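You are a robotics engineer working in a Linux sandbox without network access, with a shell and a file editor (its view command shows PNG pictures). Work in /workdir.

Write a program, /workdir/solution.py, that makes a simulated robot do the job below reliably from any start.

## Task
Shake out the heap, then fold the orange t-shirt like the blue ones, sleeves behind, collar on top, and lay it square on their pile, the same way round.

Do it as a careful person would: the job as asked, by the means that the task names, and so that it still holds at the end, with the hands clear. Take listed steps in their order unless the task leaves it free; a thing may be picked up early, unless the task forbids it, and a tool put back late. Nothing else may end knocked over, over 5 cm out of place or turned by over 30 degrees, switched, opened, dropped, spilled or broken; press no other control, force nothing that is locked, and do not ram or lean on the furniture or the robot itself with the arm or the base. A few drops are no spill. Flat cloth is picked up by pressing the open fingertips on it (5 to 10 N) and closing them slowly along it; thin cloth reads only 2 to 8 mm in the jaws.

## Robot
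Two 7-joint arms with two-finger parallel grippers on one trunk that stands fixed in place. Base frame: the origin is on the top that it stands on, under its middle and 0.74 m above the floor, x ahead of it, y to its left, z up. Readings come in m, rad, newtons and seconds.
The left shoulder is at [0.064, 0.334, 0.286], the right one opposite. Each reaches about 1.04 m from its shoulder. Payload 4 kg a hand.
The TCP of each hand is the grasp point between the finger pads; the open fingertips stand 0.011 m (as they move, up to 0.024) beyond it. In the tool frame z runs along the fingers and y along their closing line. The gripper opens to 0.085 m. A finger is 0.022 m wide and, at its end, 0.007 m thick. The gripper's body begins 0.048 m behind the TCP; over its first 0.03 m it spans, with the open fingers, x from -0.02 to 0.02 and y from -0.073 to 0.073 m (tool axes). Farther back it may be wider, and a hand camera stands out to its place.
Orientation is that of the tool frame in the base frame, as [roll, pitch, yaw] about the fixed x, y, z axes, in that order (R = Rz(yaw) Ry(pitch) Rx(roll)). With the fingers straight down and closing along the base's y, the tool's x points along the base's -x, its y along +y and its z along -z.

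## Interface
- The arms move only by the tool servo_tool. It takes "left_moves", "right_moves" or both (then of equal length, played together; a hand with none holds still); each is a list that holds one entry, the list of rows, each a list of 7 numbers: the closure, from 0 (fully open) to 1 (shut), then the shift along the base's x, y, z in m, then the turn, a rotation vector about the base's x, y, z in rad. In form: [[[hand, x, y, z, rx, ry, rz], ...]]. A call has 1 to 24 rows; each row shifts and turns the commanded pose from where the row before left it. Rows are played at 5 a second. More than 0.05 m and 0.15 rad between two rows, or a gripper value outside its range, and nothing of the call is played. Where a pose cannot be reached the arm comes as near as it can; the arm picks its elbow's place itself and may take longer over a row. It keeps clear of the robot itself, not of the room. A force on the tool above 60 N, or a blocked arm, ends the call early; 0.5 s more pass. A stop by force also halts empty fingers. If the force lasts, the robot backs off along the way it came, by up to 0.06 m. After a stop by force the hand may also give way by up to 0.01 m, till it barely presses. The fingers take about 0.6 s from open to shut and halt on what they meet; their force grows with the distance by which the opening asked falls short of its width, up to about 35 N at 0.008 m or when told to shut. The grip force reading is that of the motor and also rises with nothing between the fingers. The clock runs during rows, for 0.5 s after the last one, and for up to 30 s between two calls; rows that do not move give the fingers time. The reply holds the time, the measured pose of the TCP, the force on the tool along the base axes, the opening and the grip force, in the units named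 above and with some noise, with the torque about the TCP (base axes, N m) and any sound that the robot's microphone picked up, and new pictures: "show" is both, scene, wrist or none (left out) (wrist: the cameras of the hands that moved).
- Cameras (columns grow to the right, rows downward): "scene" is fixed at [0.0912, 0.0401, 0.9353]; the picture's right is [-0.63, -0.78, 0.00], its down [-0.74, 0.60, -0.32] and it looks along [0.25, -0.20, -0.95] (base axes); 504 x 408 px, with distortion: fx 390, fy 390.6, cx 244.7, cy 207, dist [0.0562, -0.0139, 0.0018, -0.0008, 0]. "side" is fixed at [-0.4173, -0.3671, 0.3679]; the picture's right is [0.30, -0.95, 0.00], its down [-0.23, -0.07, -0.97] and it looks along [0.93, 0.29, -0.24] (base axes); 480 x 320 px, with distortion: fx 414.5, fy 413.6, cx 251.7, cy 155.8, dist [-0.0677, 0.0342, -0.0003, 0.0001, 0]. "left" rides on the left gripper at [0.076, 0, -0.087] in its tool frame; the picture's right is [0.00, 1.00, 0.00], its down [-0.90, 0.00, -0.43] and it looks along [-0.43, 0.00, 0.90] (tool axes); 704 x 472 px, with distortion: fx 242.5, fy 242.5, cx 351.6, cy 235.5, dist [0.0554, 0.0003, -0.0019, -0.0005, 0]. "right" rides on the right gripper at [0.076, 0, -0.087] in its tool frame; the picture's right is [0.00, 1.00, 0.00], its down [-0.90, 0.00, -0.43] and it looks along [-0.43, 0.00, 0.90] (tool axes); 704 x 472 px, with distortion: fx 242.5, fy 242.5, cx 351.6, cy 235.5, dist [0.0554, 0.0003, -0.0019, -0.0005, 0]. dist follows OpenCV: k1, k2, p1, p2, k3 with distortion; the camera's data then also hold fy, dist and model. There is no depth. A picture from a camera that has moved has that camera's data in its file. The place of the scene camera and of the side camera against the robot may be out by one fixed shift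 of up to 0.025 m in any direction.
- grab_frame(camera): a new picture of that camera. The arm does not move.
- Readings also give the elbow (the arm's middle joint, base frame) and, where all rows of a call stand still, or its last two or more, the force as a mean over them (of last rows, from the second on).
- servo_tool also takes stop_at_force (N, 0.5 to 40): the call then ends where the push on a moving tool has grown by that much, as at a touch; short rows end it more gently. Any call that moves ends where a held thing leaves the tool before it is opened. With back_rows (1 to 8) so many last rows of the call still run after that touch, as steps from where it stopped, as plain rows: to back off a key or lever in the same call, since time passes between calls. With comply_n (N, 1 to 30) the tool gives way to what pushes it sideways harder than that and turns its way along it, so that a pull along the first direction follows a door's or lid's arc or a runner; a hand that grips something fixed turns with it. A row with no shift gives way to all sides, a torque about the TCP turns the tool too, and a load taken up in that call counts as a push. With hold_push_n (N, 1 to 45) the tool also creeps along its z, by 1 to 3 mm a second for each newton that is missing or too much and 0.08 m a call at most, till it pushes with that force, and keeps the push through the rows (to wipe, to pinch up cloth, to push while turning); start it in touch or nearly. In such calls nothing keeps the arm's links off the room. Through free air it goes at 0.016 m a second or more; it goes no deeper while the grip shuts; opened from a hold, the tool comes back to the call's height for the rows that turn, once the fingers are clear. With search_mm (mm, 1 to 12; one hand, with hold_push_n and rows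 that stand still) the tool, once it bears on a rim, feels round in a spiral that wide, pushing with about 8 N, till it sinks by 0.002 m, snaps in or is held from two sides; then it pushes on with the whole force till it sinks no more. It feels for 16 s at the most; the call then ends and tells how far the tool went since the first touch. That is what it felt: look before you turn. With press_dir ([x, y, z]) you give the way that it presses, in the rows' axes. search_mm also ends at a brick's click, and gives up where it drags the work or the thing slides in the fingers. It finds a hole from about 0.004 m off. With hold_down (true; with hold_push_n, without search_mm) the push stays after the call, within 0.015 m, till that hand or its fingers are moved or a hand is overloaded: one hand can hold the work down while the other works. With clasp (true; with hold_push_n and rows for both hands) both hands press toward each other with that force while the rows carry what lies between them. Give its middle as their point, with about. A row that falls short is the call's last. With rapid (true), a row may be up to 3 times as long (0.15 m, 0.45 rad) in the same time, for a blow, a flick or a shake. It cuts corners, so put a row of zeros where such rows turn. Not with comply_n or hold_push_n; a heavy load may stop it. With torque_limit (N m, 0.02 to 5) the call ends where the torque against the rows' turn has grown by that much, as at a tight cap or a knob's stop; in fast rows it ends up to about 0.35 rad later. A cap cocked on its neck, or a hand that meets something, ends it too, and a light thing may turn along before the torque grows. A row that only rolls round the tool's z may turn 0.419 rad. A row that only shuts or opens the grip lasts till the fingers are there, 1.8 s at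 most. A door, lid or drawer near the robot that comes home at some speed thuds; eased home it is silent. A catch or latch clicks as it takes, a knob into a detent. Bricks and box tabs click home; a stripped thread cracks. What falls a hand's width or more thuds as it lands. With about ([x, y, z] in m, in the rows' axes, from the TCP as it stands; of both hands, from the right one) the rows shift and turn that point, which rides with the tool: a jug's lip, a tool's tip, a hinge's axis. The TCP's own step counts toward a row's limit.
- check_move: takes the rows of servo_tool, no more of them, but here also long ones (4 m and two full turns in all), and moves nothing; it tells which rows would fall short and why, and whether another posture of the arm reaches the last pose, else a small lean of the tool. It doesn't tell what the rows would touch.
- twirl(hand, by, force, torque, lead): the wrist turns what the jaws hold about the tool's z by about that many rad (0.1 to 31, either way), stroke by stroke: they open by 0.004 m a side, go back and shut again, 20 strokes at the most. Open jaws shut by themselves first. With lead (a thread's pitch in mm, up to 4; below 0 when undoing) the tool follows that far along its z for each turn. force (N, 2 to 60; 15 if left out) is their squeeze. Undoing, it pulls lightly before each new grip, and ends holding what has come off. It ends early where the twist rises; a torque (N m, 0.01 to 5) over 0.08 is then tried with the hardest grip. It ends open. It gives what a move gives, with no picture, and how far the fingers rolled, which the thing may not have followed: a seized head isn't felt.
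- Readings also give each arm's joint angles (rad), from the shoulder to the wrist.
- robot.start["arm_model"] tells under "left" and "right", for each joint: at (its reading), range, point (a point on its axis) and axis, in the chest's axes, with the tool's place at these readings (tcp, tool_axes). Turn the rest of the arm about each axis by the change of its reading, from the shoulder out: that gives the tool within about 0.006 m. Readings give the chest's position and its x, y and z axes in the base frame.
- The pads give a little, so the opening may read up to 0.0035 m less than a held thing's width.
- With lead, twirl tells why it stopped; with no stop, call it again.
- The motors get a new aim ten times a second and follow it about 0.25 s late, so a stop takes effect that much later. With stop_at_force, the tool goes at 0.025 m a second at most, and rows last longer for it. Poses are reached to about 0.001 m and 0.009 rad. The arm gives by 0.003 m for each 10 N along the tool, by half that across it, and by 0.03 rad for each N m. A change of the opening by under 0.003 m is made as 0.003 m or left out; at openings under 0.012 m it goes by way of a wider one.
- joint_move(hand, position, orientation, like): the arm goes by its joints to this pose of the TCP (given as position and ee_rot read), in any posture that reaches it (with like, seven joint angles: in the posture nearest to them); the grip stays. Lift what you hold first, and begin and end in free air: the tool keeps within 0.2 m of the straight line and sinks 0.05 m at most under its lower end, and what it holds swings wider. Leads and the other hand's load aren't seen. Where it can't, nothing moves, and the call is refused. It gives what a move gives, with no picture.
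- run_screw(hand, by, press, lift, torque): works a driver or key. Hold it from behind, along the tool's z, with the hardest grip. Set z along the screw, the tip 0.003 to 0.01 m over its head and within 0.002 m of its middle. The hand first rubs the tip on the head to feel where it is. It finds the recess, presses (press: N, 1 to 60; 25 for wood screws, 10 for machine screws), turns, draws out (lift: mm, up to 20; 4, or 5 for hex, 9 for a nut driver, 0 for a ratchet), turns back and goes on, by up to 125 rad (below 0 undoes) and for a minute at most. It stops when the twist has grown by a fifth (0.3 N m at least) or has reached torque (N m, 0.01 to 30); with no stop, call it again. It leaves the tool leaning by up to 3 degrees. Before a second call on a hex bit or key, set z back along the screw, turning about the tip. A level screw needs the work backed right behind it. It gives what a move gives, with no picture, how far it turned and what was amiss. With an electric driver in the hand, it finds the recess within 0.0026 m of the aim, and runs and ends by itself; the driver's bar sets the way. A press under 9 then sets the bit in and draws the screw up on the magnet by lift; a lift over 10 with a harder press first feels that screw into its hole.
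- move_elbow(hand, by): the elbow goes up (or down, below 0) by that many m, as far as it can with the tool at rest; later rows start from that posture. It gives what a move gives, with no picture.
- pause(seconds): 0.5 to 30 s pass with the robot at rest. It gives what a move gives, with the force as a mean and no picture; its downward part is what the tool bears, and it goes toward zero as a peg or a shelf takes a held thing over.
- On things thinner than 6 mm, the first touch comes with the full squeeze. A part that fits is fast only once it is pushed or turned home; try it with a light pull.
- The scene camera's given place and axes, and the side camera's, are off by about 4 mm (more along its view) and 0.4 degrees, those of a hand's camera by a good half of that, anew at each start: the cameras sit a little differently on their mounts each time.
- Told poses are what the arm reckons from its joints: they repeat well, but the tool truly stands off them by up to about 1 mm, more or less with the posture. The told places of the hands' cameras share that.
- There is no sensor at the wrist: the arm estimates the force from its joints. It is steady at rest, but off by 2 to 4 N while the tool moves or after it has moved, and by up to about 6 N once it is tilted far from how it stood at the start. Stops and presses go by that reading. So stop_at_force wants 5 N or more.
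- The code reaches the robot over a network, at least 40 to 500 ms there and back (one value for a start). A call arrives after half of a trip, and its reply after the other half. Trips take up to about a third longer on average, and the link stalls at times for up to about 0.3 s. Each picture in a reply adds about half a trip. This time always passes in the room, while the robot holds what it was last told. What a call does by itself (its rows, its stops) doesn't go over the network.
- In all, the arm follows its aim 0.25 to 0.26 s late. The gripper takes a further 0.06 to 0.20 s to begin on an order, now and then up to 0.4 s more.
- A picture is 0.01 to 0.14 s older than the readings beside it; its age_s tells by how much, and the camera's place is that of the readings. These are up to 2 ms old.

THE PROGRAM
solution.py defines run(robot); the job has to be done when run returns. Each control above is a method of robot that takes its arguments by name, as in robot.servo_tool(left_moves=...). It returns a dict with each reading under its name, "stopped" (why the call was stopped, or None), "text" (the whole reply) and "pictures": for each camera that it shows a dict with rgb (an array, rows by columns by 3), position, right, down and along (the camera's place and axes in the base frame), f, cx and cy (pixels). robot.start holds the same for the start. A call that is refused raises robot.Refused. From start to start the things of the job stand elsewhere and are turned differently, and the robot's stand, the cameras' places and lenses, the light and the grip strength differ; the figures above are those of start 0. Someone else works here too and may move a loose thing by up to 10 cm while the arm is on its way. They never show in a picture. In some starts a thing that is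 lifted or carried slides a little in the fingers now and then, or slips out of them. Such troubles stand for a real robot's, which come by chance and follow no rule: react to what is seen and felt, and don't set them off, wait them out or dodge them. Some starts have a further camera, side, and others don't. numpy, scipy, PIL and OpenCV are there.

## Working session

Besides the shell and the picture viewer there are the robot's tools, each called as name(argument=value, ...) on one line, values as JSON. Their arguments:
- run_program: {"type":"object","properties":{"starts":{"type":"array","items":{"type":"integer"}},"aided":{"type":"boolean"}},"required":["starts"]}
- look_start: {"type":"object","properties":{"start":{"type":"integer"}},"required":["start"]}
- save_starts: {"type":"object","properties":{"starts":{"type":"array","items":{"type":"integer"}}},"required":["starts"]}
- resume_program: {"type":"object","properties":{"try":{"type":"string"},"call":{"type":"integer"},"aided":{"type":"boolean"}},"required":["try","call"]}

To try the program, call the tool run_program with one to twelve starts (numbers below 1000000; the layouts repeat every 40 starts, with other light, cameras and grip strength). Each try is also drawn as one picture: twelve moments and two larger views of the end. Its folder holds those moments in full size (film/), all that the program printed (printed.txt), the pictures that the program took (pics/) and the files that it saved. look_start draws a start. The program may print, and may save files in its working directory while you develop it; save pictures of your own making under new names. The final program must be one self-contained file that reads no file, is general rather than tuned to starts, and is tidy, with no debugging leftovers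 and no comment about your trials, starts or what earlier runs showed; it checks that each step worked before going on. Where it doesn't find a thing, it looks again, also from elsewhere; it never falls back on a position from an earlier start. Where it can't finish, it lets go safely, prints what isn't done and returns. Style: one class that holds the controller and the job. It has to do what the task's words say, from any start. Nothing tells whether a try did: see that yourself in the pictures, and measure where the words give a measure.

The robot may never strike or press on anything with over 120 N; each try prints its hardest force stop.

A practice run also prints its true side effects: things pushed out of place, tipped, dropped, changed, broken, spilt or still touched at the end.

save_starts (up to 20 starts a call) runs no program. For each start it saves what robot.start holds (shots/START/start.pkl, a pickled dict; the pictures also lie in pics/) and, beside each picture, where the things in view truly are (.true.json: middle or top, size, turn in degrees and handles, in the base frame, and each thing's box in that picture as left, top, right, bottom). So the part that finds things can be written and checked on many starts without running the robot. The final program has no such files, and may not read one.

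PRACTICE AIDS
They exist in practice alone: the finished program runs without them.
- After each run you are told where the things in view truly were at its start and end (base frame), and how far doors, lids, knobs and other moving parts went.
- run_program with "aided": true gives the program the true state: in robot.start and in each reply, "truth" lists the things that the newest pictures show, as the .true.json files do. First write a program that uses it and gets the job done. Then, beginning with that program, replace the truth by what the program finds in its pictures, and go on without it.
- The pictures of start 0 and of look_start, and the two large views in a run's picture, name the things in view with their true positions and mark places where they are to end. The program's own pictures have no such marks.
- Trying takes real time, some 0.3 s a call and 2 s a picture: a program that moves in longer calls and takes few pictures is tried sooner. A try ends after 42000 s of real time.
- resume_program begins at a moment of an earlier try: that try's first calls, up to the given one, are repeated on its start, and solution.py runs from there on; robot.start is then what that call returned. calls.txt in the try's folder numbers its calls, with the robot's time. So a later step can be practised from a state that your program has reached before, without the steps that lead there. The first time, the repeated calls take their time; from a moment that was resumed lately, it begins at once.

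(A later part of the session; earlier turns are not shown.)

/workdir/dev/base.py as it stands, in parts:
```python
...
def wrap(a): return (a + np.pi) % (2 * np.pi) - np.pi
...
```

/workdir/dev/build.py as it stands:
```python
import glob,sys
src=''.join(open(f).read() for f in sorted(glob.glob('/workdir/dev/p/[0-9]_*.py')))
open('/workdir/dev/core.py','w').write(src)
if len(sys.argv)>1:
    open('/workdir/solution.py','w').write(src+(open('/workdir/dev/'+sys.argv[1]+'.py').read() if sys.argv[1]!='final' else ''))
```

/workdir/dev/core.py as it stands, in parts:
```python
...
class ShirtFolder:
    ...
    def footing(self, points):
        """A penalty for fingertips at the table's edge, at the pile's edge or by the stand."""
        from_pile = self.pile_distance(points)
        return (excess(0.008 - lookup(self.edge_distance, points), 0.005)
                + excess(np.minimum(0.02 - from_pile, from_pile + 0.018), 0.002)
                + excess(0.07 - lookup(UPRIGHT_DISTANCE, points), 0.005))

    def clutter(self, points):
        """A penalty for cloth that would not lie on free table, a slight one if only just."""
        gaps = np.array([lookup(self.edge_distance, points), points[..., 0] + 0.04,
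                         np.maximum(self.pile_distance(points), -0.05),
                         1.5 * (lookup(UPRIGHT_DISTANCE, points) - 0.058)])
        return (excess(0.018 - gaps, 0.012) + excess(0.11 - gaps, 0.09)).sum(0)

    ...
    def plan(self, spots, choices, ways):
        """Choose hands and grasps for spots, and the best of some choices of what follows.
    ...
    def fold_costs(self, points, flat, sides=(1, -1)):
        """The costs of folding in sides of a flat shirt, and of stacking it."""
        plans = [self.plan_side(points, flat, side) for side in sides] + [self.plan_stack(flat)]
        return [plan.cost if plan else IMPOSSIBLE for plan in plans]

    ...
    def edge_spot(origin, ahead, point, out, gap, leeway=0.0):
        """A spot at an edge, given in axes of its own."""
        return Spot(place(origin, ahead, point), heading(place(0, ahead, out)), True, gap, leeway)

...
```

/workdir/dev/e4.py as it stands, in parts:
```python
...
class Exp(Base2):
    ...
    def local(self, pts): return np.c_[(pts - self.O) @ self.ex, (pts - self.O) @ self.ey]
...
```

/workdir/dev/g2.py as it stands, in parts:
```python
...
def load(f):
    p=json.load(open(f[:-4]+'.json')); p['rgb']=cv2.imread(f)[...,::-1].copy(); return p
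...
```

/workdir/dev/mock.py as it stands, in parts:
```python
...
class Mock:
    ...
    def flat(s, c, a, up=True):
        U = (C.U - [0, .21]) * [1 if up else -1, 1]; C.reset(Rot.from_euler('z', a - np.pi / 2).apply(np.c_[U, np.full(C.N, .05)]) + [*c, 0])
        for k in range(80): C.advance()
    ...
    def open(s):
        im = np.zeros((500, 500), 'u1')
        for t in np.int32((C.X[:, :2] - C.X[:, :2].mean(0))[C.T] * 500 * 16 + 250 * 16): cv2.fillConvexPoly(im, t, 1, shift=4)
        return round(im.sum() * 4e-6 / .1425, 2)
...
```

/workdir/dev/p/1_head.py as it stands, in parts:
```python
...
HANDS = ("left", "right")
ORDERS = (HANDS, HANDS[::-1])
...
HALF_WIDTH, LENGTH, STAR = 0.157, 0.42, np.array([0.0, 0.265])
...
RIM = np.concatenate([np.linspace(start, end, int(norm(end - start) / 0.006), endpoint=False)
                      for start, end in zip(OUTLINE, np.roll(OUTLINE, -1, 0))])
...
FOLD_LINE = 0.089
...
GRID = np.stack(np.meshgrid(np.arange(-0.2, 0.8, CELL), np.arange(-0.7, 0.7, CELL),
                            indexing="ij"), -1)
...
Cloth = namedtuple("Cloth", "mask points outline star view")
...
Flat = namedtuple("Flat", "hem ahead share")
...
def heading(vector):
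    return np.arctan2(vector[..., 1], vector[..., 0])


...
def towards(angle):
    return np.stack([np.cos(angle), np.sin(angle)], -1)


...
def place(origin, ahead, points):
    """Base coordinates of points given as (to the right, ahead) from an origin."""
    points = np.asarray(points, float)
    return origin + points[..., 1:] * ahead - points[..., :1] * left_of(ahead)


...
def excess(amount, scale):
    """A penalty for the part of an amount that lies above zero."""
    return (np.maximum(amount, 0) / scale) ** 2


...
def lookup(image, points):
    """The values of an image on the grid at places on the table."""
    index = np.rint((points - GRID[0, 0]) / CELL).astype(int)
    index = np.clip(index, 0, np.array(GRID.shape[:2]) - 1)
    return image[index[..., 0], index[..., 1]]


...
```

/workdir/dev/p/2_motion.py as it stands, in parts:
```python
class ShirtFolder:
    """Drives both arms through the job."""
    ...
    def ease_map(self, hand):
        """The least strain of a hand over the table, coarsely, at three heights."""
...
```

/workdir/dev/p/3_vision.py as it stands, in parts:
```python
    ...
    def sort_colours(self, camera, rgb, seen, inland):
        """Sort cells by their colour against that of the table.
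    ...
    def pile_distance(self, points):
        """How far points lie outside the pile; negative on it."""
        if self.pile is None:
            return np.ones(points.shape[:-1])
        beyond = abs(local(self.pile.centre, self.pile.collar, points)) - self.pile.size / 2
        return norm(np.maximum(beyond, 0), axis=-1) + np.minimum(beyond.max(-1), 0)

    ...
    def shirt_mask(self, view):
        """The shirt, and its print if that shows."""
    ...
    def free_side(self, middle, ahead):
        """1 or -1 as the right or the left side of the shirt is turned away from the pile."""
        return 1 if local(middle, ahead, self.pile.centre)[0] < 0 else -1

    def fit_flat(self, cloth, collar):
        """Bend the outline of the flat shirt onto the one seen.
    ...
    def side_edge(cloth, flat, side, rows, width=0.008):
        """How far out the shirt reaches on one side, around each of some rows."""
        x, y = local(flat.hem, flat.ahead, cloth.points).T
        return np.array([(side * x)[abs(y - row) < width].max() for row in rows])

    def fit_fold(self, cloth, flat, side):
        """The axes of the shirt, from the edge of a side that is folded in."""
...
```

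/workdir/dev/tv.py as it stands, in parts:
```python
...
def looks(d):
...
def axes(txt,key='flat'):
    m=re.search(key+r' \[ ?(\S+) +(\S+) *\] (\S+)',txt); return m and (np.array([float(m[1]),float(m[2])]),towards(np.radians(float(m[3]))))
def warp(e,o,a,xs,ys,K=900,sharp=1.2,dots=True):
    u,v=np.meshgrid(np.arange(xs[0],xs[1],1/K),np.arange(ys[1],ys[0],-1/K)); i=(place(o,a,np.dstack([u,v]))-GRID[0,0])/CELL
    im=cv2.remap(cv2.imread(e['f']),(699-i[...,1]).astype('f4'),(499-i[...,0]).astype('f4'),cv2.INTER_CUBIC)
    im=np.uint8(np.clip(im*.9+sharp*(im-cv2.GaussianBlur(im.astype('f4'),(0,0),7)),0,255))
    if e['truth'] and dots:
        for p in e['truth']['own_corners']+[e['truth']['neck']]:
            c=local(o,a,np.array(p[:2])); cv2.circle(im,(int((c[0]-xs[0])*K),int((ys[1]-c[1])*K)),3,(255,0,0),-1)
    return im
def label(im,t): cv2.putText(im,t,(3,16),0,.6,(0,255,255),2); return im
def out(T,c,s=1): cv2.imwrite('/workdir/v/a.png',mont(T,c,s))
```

View /workdir/v/a.png

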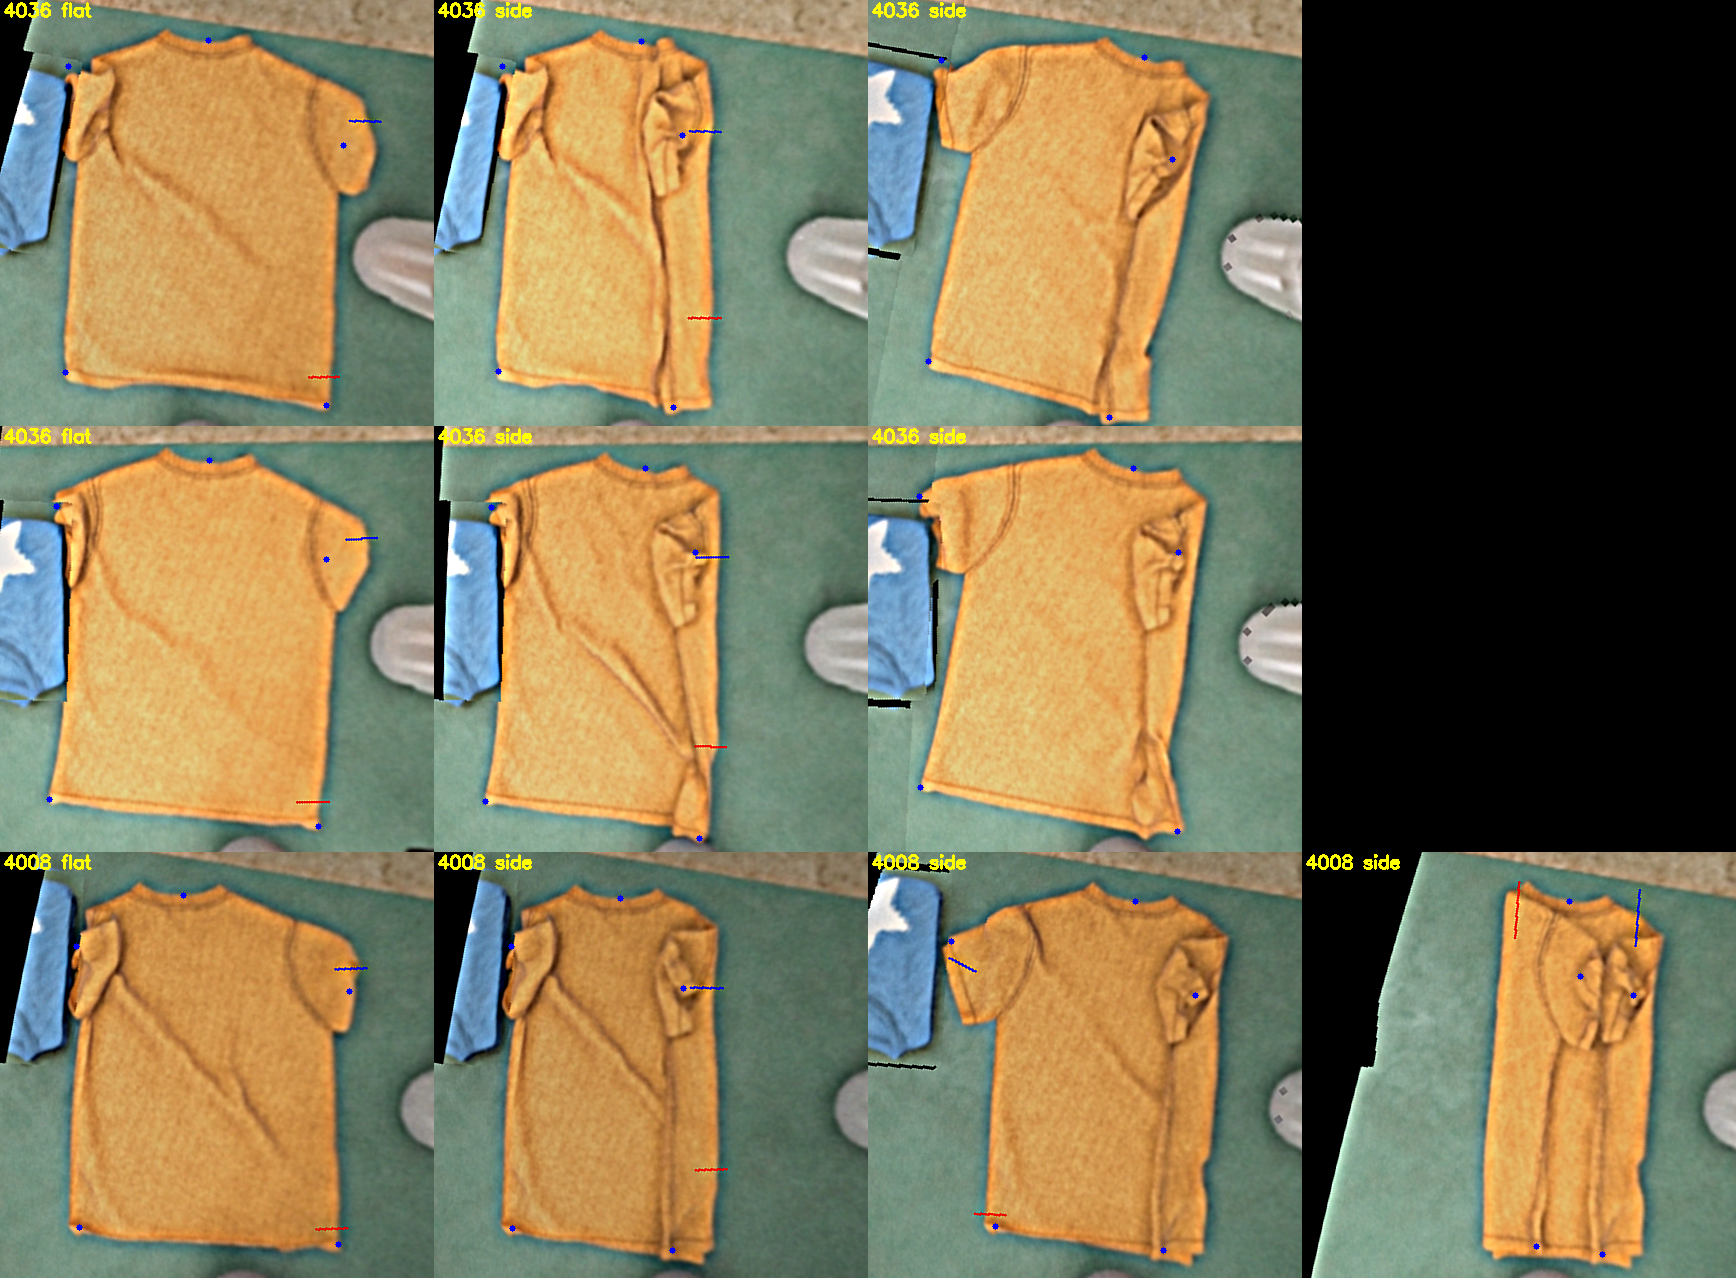

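```bash
cd /workdir/dev; cat > sv.py <<'E'
"""A ShirtFolder and Cloth rebuilt from saved top views."""
from tv import *
class R:
    class Refused(Exception): pass
    def __init__(s, start): s.start = start
_c = {}
def folder(d, pile, ease=False):
    if d not in _c:
        n = int(d.split('start')[-1]) % 40
        st = pickle.load(open(f'/workdir/shots/{n}/start.pkl', 'rb'))
        if 'shapes' in _c: ShirtFolder.folded_shapes = lambda s: _c['shapes']
        f = ShirtFolder(R(st)); _c['shapes'] = f.shapes
        f.edge_distance = np.load(d + '/edge.npy').astype(float); _c[d] = f
    f = _c[d]; f.pile = pile
    if ease and f.ease is None: f.ease = {h: f.ease_map(h) for h in HANDS}
    return f
def cloth(f, e):
    im = cv2.imread(e['f']); marks = ((im == (0, 0, 255)).all(-1) | (im == (255, 0, 0)).all(-1)).astype('u1')
    rgb = np.ascontiguousarray(cv2.inpaint(im, marks, 2, cv2.INPAINT_TELEA)[::-1, ::-1, ::-1])
    f.tint = {}
    v = f.sort_colours('x', rgb, rgb.max(-1) > 8, f.edge_distance > 0.01); mask, star = f.shirt_mask(v)
    return Cloth(mask, GRID[mask], GRID[mask & ~ndimage.binary_erosion(mask)], star, v)
def flats(runs=('013', '014')):
    for r in runs:
        for d in sorted(glob.glob(f'/workdir/runs/{r}_start*')):
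            try: L = looks(d)
            except Exception as x: print(d, x); continue
            for i, e in enumerate(L):
                if 'is flat True' in e['txt']: yield d, L, i
E
cat > r3.py <<'E'
from sv import *
T=[];E=[]
for d,L,i in flats():
    e=L[i]; f=folder(d,e['pile']); c=cloth(f,e); o,a=axes(e['txt']); fl=f.fit_flat(c,a)
    t=e['truth']; q=local(fl.hem,fl.ahead,np.array([t['neck'][:2]]+[k[:2] for k in t['own_corners'][:2]]))
    side=f.free_side(c.points.mean(0),fl.ahead); ed=f.side_edge(c,fl,side,(.03,.12,.21))
    print(d[-8:],side,'neck',q[0].round(3),'corners',q[1:].round(3).tolist(),'edge',ed.round(3),round(fl.share,2)); E.append(q[0,0]*side)
    im=label(warp(e,fl.hem,fl.ahead,(-.24,.24),(-.04,.46),600),d[-4:])
    for p in RIM: cv2.circle(im,(int((p[0]+.24)*600),int((.46-p[1])*600)),0,(255,255,255),-1)
    T.append(im)
print(np.mean(E),np.std(E)); out(T,6)
E
python3 build.py >/dev/null; python3 r3.py
```

```text
tart3000 1 neck [0.002 0.425] corners [[0.155, 0.016], [-0.145, 0.015]] edge [0.155 0.148 0.155] 0.98
tart3006 1 neck [0.002 0.413] corners [[0.148, 0.013], [-0.15, 0.027]] edge [0.145 0.152 0.154] 0.99
tart3008 1 neck [-0.005  0.395] corners [[0.047, 0.042], [-0.166, 0.005]] edge [0.092 0.15  0.158] 0.9
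tart3011 1 neck [0.006 0.407] corners [[0.162, 0.006], [-0.156, 0.019]] edge [0.154 0.156 0.145] 1.0
tart3016 1 neck [0.001 0.412] corners [[0.154, 0.018], [-0.147, 0.011]] edge [0.147 0.155 0.159] 1.0
tart3018 1 neck [-0.003  0.406] corners [[0.144, -0.013], [-0.153, 0.015]] edge [0.156 0.155 0.155] 1.0
tart3026 1 neck [0.007 0.412] corners [[0.154, 0.0], [-0.166, 0.01]] edge [0.156 0.161 0.16 ] 1.0
tart4001 1 neck [0.006 0.405] corners [[0.112, 0.008], [-0.148, 0.008]] edge [0.129 0.15  0.152] 1.0
tart4002 1 neck [0.011 0.414] corners [[0.14, 0.006], [-0.154, 0.013]] edge [0.15  0.155 0.157] 1.0
tart4006 -1 neck [0.003 0.411] corners [[0.164, 0.002], [-0.146, 0.013]] edge [0.149 0.149 0.149] 0.99
tart4006 -1 neck [-0.002  0.409] corners [[0.148, 0.024], [-0.159, 0.012]] edge [0.158 0.152 0.153] 0.99
tart4008 1 neck [-0.002  0.41 ] corners [[0.151, -0.013], [-0.151, 0.029]] edge [0.156 0.158 0.162] 1.0
tart4009 1 neck [0.005 0.415] corners [[0.137, 0.025], [-0.156, 0.024]] edge [0.148 0.15  0.156] 0.99
tart4012 1 neck [-0.     0.409] corners [[0.147, 0.001], [-0.135, 0.001]] edge [0.148 0.148 0.152] 0.99
tart4014 1 neck [-0.003  0.41 ] corners [[0.155, -0.01], [-0.151, 0.01]] edge [0.154 0.157 0.159] 1.0
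tart4018 1 neck [0.    0.416] corners [[0.134, 0.02], [-0.159, 0.015]] edge [0.143 0.149 0.153] 0.99
tart4023 1 neck [-0.002  0.414] corners [[0.138, 0.019], [-0.16, 0.024]] edge [0.137 0.143 0.148] 1.0
tart4023 1 neck [0.001 0.412] corners [[0.149, 0.02], [-0.14, 0.009]] edge [0.146 0.153 0.155] 1.0
tart4024 1 neck [-0.001  0.419] corners [[0.154, 0.01], [-0.154, -0.005]] edge [0.16  0.16  0.161] 1.0
tart4031 1 neck [-0.001  0.408] corners [[0.133, -0.003], [-0.137, 0.013]] edge [0.152 0.159 0.158] 1.0
tart4036 1 neck [0.005 0.415] corners [[0.144, -0.014], [-0.164, 0.025]] edge [0.154 0.156 0.161] 1.0
tart4036 1 neck [0.006 0.419] corners [[0.135, -0.011], [-0.181, 0.02]] edge [0.139 0.148 0.153] 0.98
0.0015941245135440484 0.003968260206171651
```

View /workdir/v/a.png

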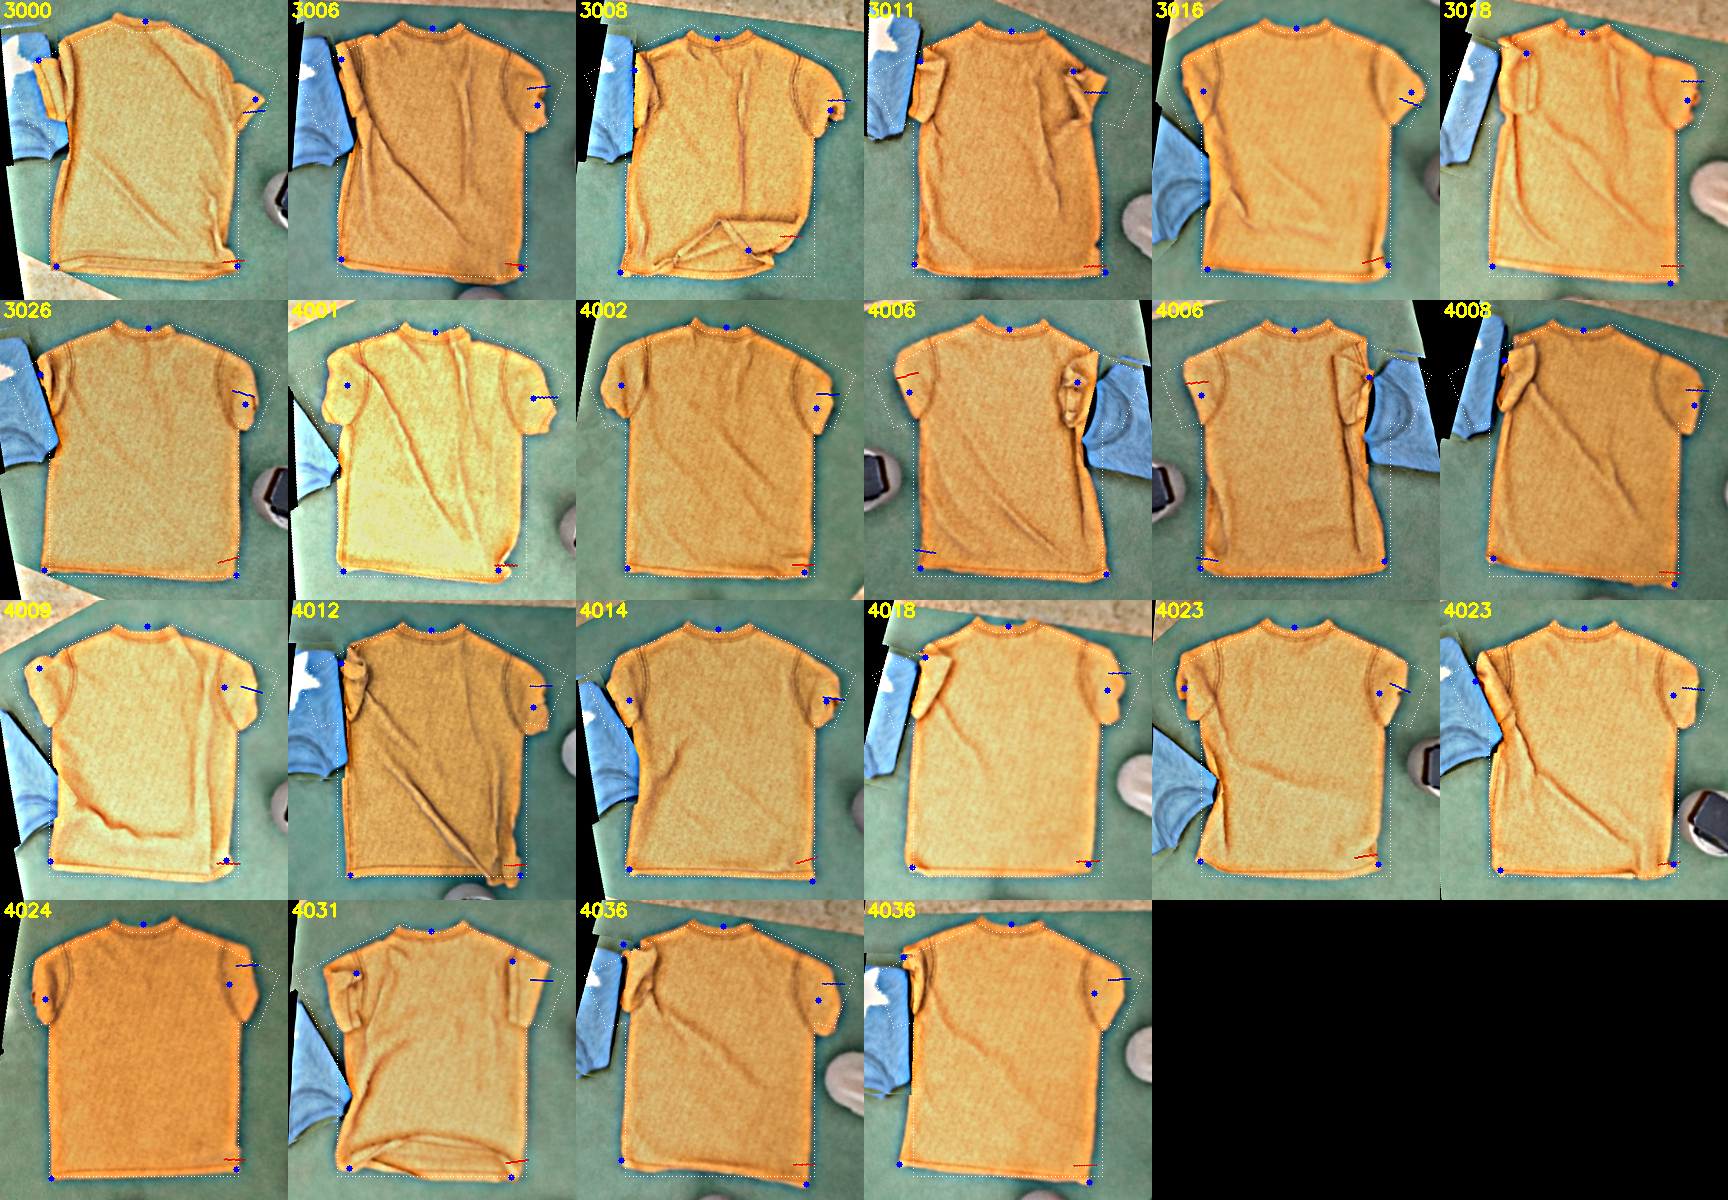

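```bash
cd /workdir/dev; cat > r4.py <<'E'
from sv import *
for d,L,i in flats():
    e=L[i]; f=folder(d,e['pile']); c=cloth(f,e); o,a=axes(e['txt'])
    ang=float(re.findall(r'LAY flat \S+ \(\[.*?\], (-?\d+)',L[i-1]['txt'])[-1]); a0=-towards(np.radians(ang))
    n=np.array(e['truth']['neck'][:2]); r=[local(o,a,n)[0]]; dirs=[]
    for k in range(3):
        fl=f.fit_flat(c,a0); dirs.append(np.degrees(wrap(heading(fl.ahead)-heading(a0)))); a0=fl.ahead; r.append(local(fl.hem,fl.ahead,n)[0])
    print(d[-4:],np.round(r,3),np.round(dirs,1))
E
python3 r4.py
```

```text
3000 [-0.003 -0.001  0.002  0.002] [2.6 0.8 0.1]
3006 [0.001 0.002 0.002 0.002] [ 2.5  0.1 -0. ]
3008 [-0.006 -0.005 -0.004 -0.004] [0.6 0.9 0.2]
3011 [0.008 0.006 0.006 0.006] [ 0.2 -0.   0. ]
3016 [ 0.001 -0.005 -0.001  0.   ] [0.6 0.7 0.1]
3018 [-0.003 -0.003 -0.003 -0.003] [ 4.7 -0.2 -0. ]
3026 [0.007 0.007 0.007 0.007] [ 0.5 -0.   0. ]
4001 [0.005 0.005 0.006 0.008] [4.8 0.4 0.4]
4002 [0.005 0.006 0.011 0.011] [3.8 1.1 0. ]
4006 [-0.003 -0.003  0.003  0.003] [2.6 0.8 0. ]
4006 [-0.002 -0.002 -0.002 -0.002] [-0.5  0.   0. ]
4008 [-0.024 -0.017 -0.001  0.002] [3.8 3.2 2.7]
4009 [0.005 0.005 0.005 0.005] [ 1.6  0.  -0. ]
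4012 [-0.001 -0.001 -0.    -0.   ] [1.5 0.2 0. ]
4014 [-0.    -0.003 -0.003 -0.003] [ 2. -0. -0.]
4018 [ 0.001  0.    -0.    -0.   ] [ 0.4 -0.  -0. ]
4023 [-0.001 -0.002 -0.002 -0.002] [-2.3 -0.3  0. ]
4023 [0.001 0.001 0.001 0.001] [ 1.  -0.1  0. ]
4024 [-0.    -0.001 -0.002 -0.003] [-0.4 -0.3 -0.2]
4031 [-0.003 -0.003 -0.001 -0.001] [1.8 0.2 0. ]
4036 [0.006 0.005 0.005 0.005] [ 1.5  0.1 -0. ]
4036 [0.006 0.006 0.006 0.005] [-0.4 -0.5 -0.3]
```

```bash
cd /workdir/dev; cat ed.py; cat > r5.py <<'E'
from sv import *
def plan_slide(self, cloth, flat, side, kinds):
    outline = np.c_[side * np.minimum(RIM[:, 0], FOLD_LINE), RIM[:, 1]]
    x, y = local(flat.hem, flat.ahead, cloth.points).T
    sp = []
    for k, (row, end, depth) in zip(kinds, ((.04, -1, .026), (.35, 1, .036))):
        if k == 'e':
            c = side * (self.side_edge(cloth, flat, side, [row])[0] - .022 - .005)
            sp.append(((c, end * ((end * y)[abs(x - c) < .008].max() - depth)), (0, end), depth + .01))
        else:
            sp.append(((side * (self.side_edge(cloth, flat, side, [k])[0] - .026 - .005), k), (side, 0), .036))
    held = np.array([s[0] for s in sp]); lag = np.array([(side * .016 * (k != 'e'), 0) for k in kinds])
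    options = []
    for distance, slant, turn in itertools.product(np.arange(0.03, 0.14, 0.02), (-0.4, -0.2, 0, 0.2, 0.4), np.linspace(-0.24, 0.24, 7)):
        ahead = towards(heading(flat.ahead) + turn)
        middle = place(flat.hem, flat.ahead, (side * distance, 0.2 + slant * distance))
        goal = Flat(middle - 0.2 * ahead, ahead, flat.share)
        points, ends = (place(goal.hem, goal.ahead, part) for part in (outline, held + lag))
        if abs(turn) * 0.2 < distance:
            cost = (excess(0.035 - self.pile_distance(points).min(), 0.012) + self.clutter(points).max() + self.footing(ends).sum() + 150 * distance ** 2 + 8 * slant ** 2 + 40 * turn ** 2)
            ease = min(sum(lookup(self.ease[hand][0], end) for hand, end in zip(order, ends)) for order in ORDERS)
            options.append((cost + ease, cost, goal, points))
    options.sort(key=lambda option: option[0])
    choices = [(cost + np.minimum(self.fold_costs(points, goal, [-side]), 40).sum(), (flat, goal)) for _, cost, goal, points in options[:24:2]]
    spots = [self.edge_spot(flat.hem, flat.ahead, *s) for s in sp]
    p = self.plan(spots, lambda hands: choices, self.slide)
    if p.spots is None: return 'NONE'
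    g = p.choice[1]
    return f"{p.cost:5.1f} gap {self.pile_distance(place(g.hem, g.ahead, outline)).min():.3f} {local(flat.hem, flat.ahead, place(g.hem, g.ahead, [(0, 0), (0, LENGTH)]))[:,0].round(2)}"
for d,L,i in flats(('014',)):
    j=[k for k in range(i+1,len(L)) if 'SLIDE' in L[k]['txt']]
    if not j or any(L[k]['tag']!='side' for k in range(i+1,j[0]+1)): continue
    e=L[j[0]]; f=folder(d,e['pile'],True); c=cloth(f,e); fl=Flat(*axes(L[i]['txt']),1); side=f.free_side(c.points.mean(0),fl.ahead); fl=f.fit_fold(c,fl,side)
    print(d[-4:],*[f"{k} {plan_slide(f,c,fl,side,k)} |" for k in ((.085,.3),('e','e'),(.06,'e'),(.06,.365))],flush=True)
E
time python3 r5.py
```

```text
def sub(f,a,b,cnt=1):
    s=open(f).read(); assert s.count(a)>=1,(f,a); open(f,'w').write(s.replace(a,b,cnt))
def between(f,a,b,new):
    s=open(f).read(); i=s.index(a); j=s.index(b,i) if b else len(s); open(f,'w').write(s[:i]+new+s[j:])
H,M,V,P,D,J=('/workdir/dev/p/'+n+'.py' for n in ('1_head','2_motion','3_vision','4_plan','5_hand','6_job'))
4001 (0.085, 0.3)   7.1 gap 0.027 [0.05 0.01] | ('e', 'e')   8.0 gap 0.027 [0.05 0.01] | (0.06, 'e')   7.2 gap 0.027 [0.05 0.01] | (0.06, 0.365)   7.3 gap 0.027 [0.05 0.01] |
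4006 (0.085, 0.3)  32.0 gap 0.027 [-0.06 -0.13] | ('e', 'e')  30.0 gap 0.021 [-0.02 -0.12] | (0.06, 'e')  30.1 gap 0.009 [-0.04 -0.11] | (0.06, 0.365)  30.0 gap 0.009 [-0.04 -0.11] |
4006 (0.085, 0.3)  29.4 gap 0.018 [-0.02 -0.12] | ('e', 'e')  39.6 gap 0.023 [-0.06 -0.13] | (0.06, 'e')  36.4 gap 0.023 [-0.06 -0.13] | (0.06, 0.365)  36.9 gap 0.023 [-0.06 -0.13] |
4008 (0.085, 0.3)  10.8 gap 0.026 [0.07 0.11] | ('e', 'e')  22.6 gap 0.038 [0.06 0.13] | (0.06, 'e')  10.5 gap 0.026 [0.07 0.11] | (0.06, 0.365)  10.5 gap 0.026 [0.07 0.11] |
4009 (0.085, 0.3)  14.2 gap 0.019 [0.07 0.07] | ('e', 'e')  15.0 gap 0.024 [0.09 0.05] | (0.06, 'e')  13.2 gap 0.024 [0.09 0.05] | (0.06, 0.365)  13.2 gap 0.024 [0.09 0.05] |
4012 (0.085, 0.3)  22.3 gap 0.009 [0.07 0.07] | ('e', 'e') 118.5 gap 0.010 [0.07 0.07] | (0.06, 'e')  18.0 gap 0.015 [0.02 0.09] | (0.06, 0.365)  18.0 gap 0.015 [0.02 0.09] |
4014 (0.085, 0.3)  11.7 gap 0.027 [0.07 0.07] | ('e', 'e')  13.2 gap 0.033 [0.09 0.05] | (0.06, 'e')  12.0 gap 0.027 [0.07 0.07] | (0.06, 0.365)  12.3 gap 0.027 [0.07 0.07] |
4018 (0.085, 0.3)  29.0 gap 0.007 [0.02 0.12] | ('e', 'e')  31.0 gap 0.002 [0.02 0.12] | (0.06, 'e')  31.0 gap 0.002 [0.02 0.12] | (0.06, 0.365)  29.1 gap 0.002 [0.02 0.12] |
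4023 (0.085, 0.3)  14.2 gap 0.018 [0.08 0.01] | ('e', 'e')  18.5 gap 0.033 [0.07 0.07] | (0.06, 'e')  16.9 gap 0.033 [0.07 0.07] | (0.06, 0.365)  16.2 gap 0.033 [0.07 0.07] |
4023 (0.085, 0.3)  14.8 gap 0.026 [0.02 0.09] | ('e', 'e')  25.1 gap 0.026 [0.02 0.09] | (0.06, 'e')  13.8 gap 0.026 [0.02 0.09] | (0.06, 0.365)  14.0 gap 0.026 [0.02 0.09] |
4031 (0.085, 0.3)   8.4 gap 0.042 [0.11 0.07] | ('e', 'e')   9.7 gap 0.042 [0.11 0.07] | (0.06, 'e')  10.5 gap 0.038 [0.07 0.07] | (0.06, 0.365)  10.4 gap 0.038 [0.07 0.07] |
4036 (0.085, 0.3)  26.8 gap 0.008 [0.  0.1] | ('e', 'e')  25.1 gap 0.006 [0.  0.1] | (0.06, 'e')  25.0 gap 0.006 [0.  0.1] | (0.06, 0.365)  29.4 gap 0.034 [0.06 0.13] |
4036 (0.085, 0.3)  21.3 gap 0.018 [0.02 0.09] | ('e', 'e')  66.8 gap 0.009 [0.07 0.07] | (0.06, 'e')  28.8 gap 0.029 [0.09 0.09] | (0.06, 0.365)  23.3 gap 0.016 [0.02 0.09] |
real	5m38.540s
user	5m37.703s
sys	0m0.598s
```

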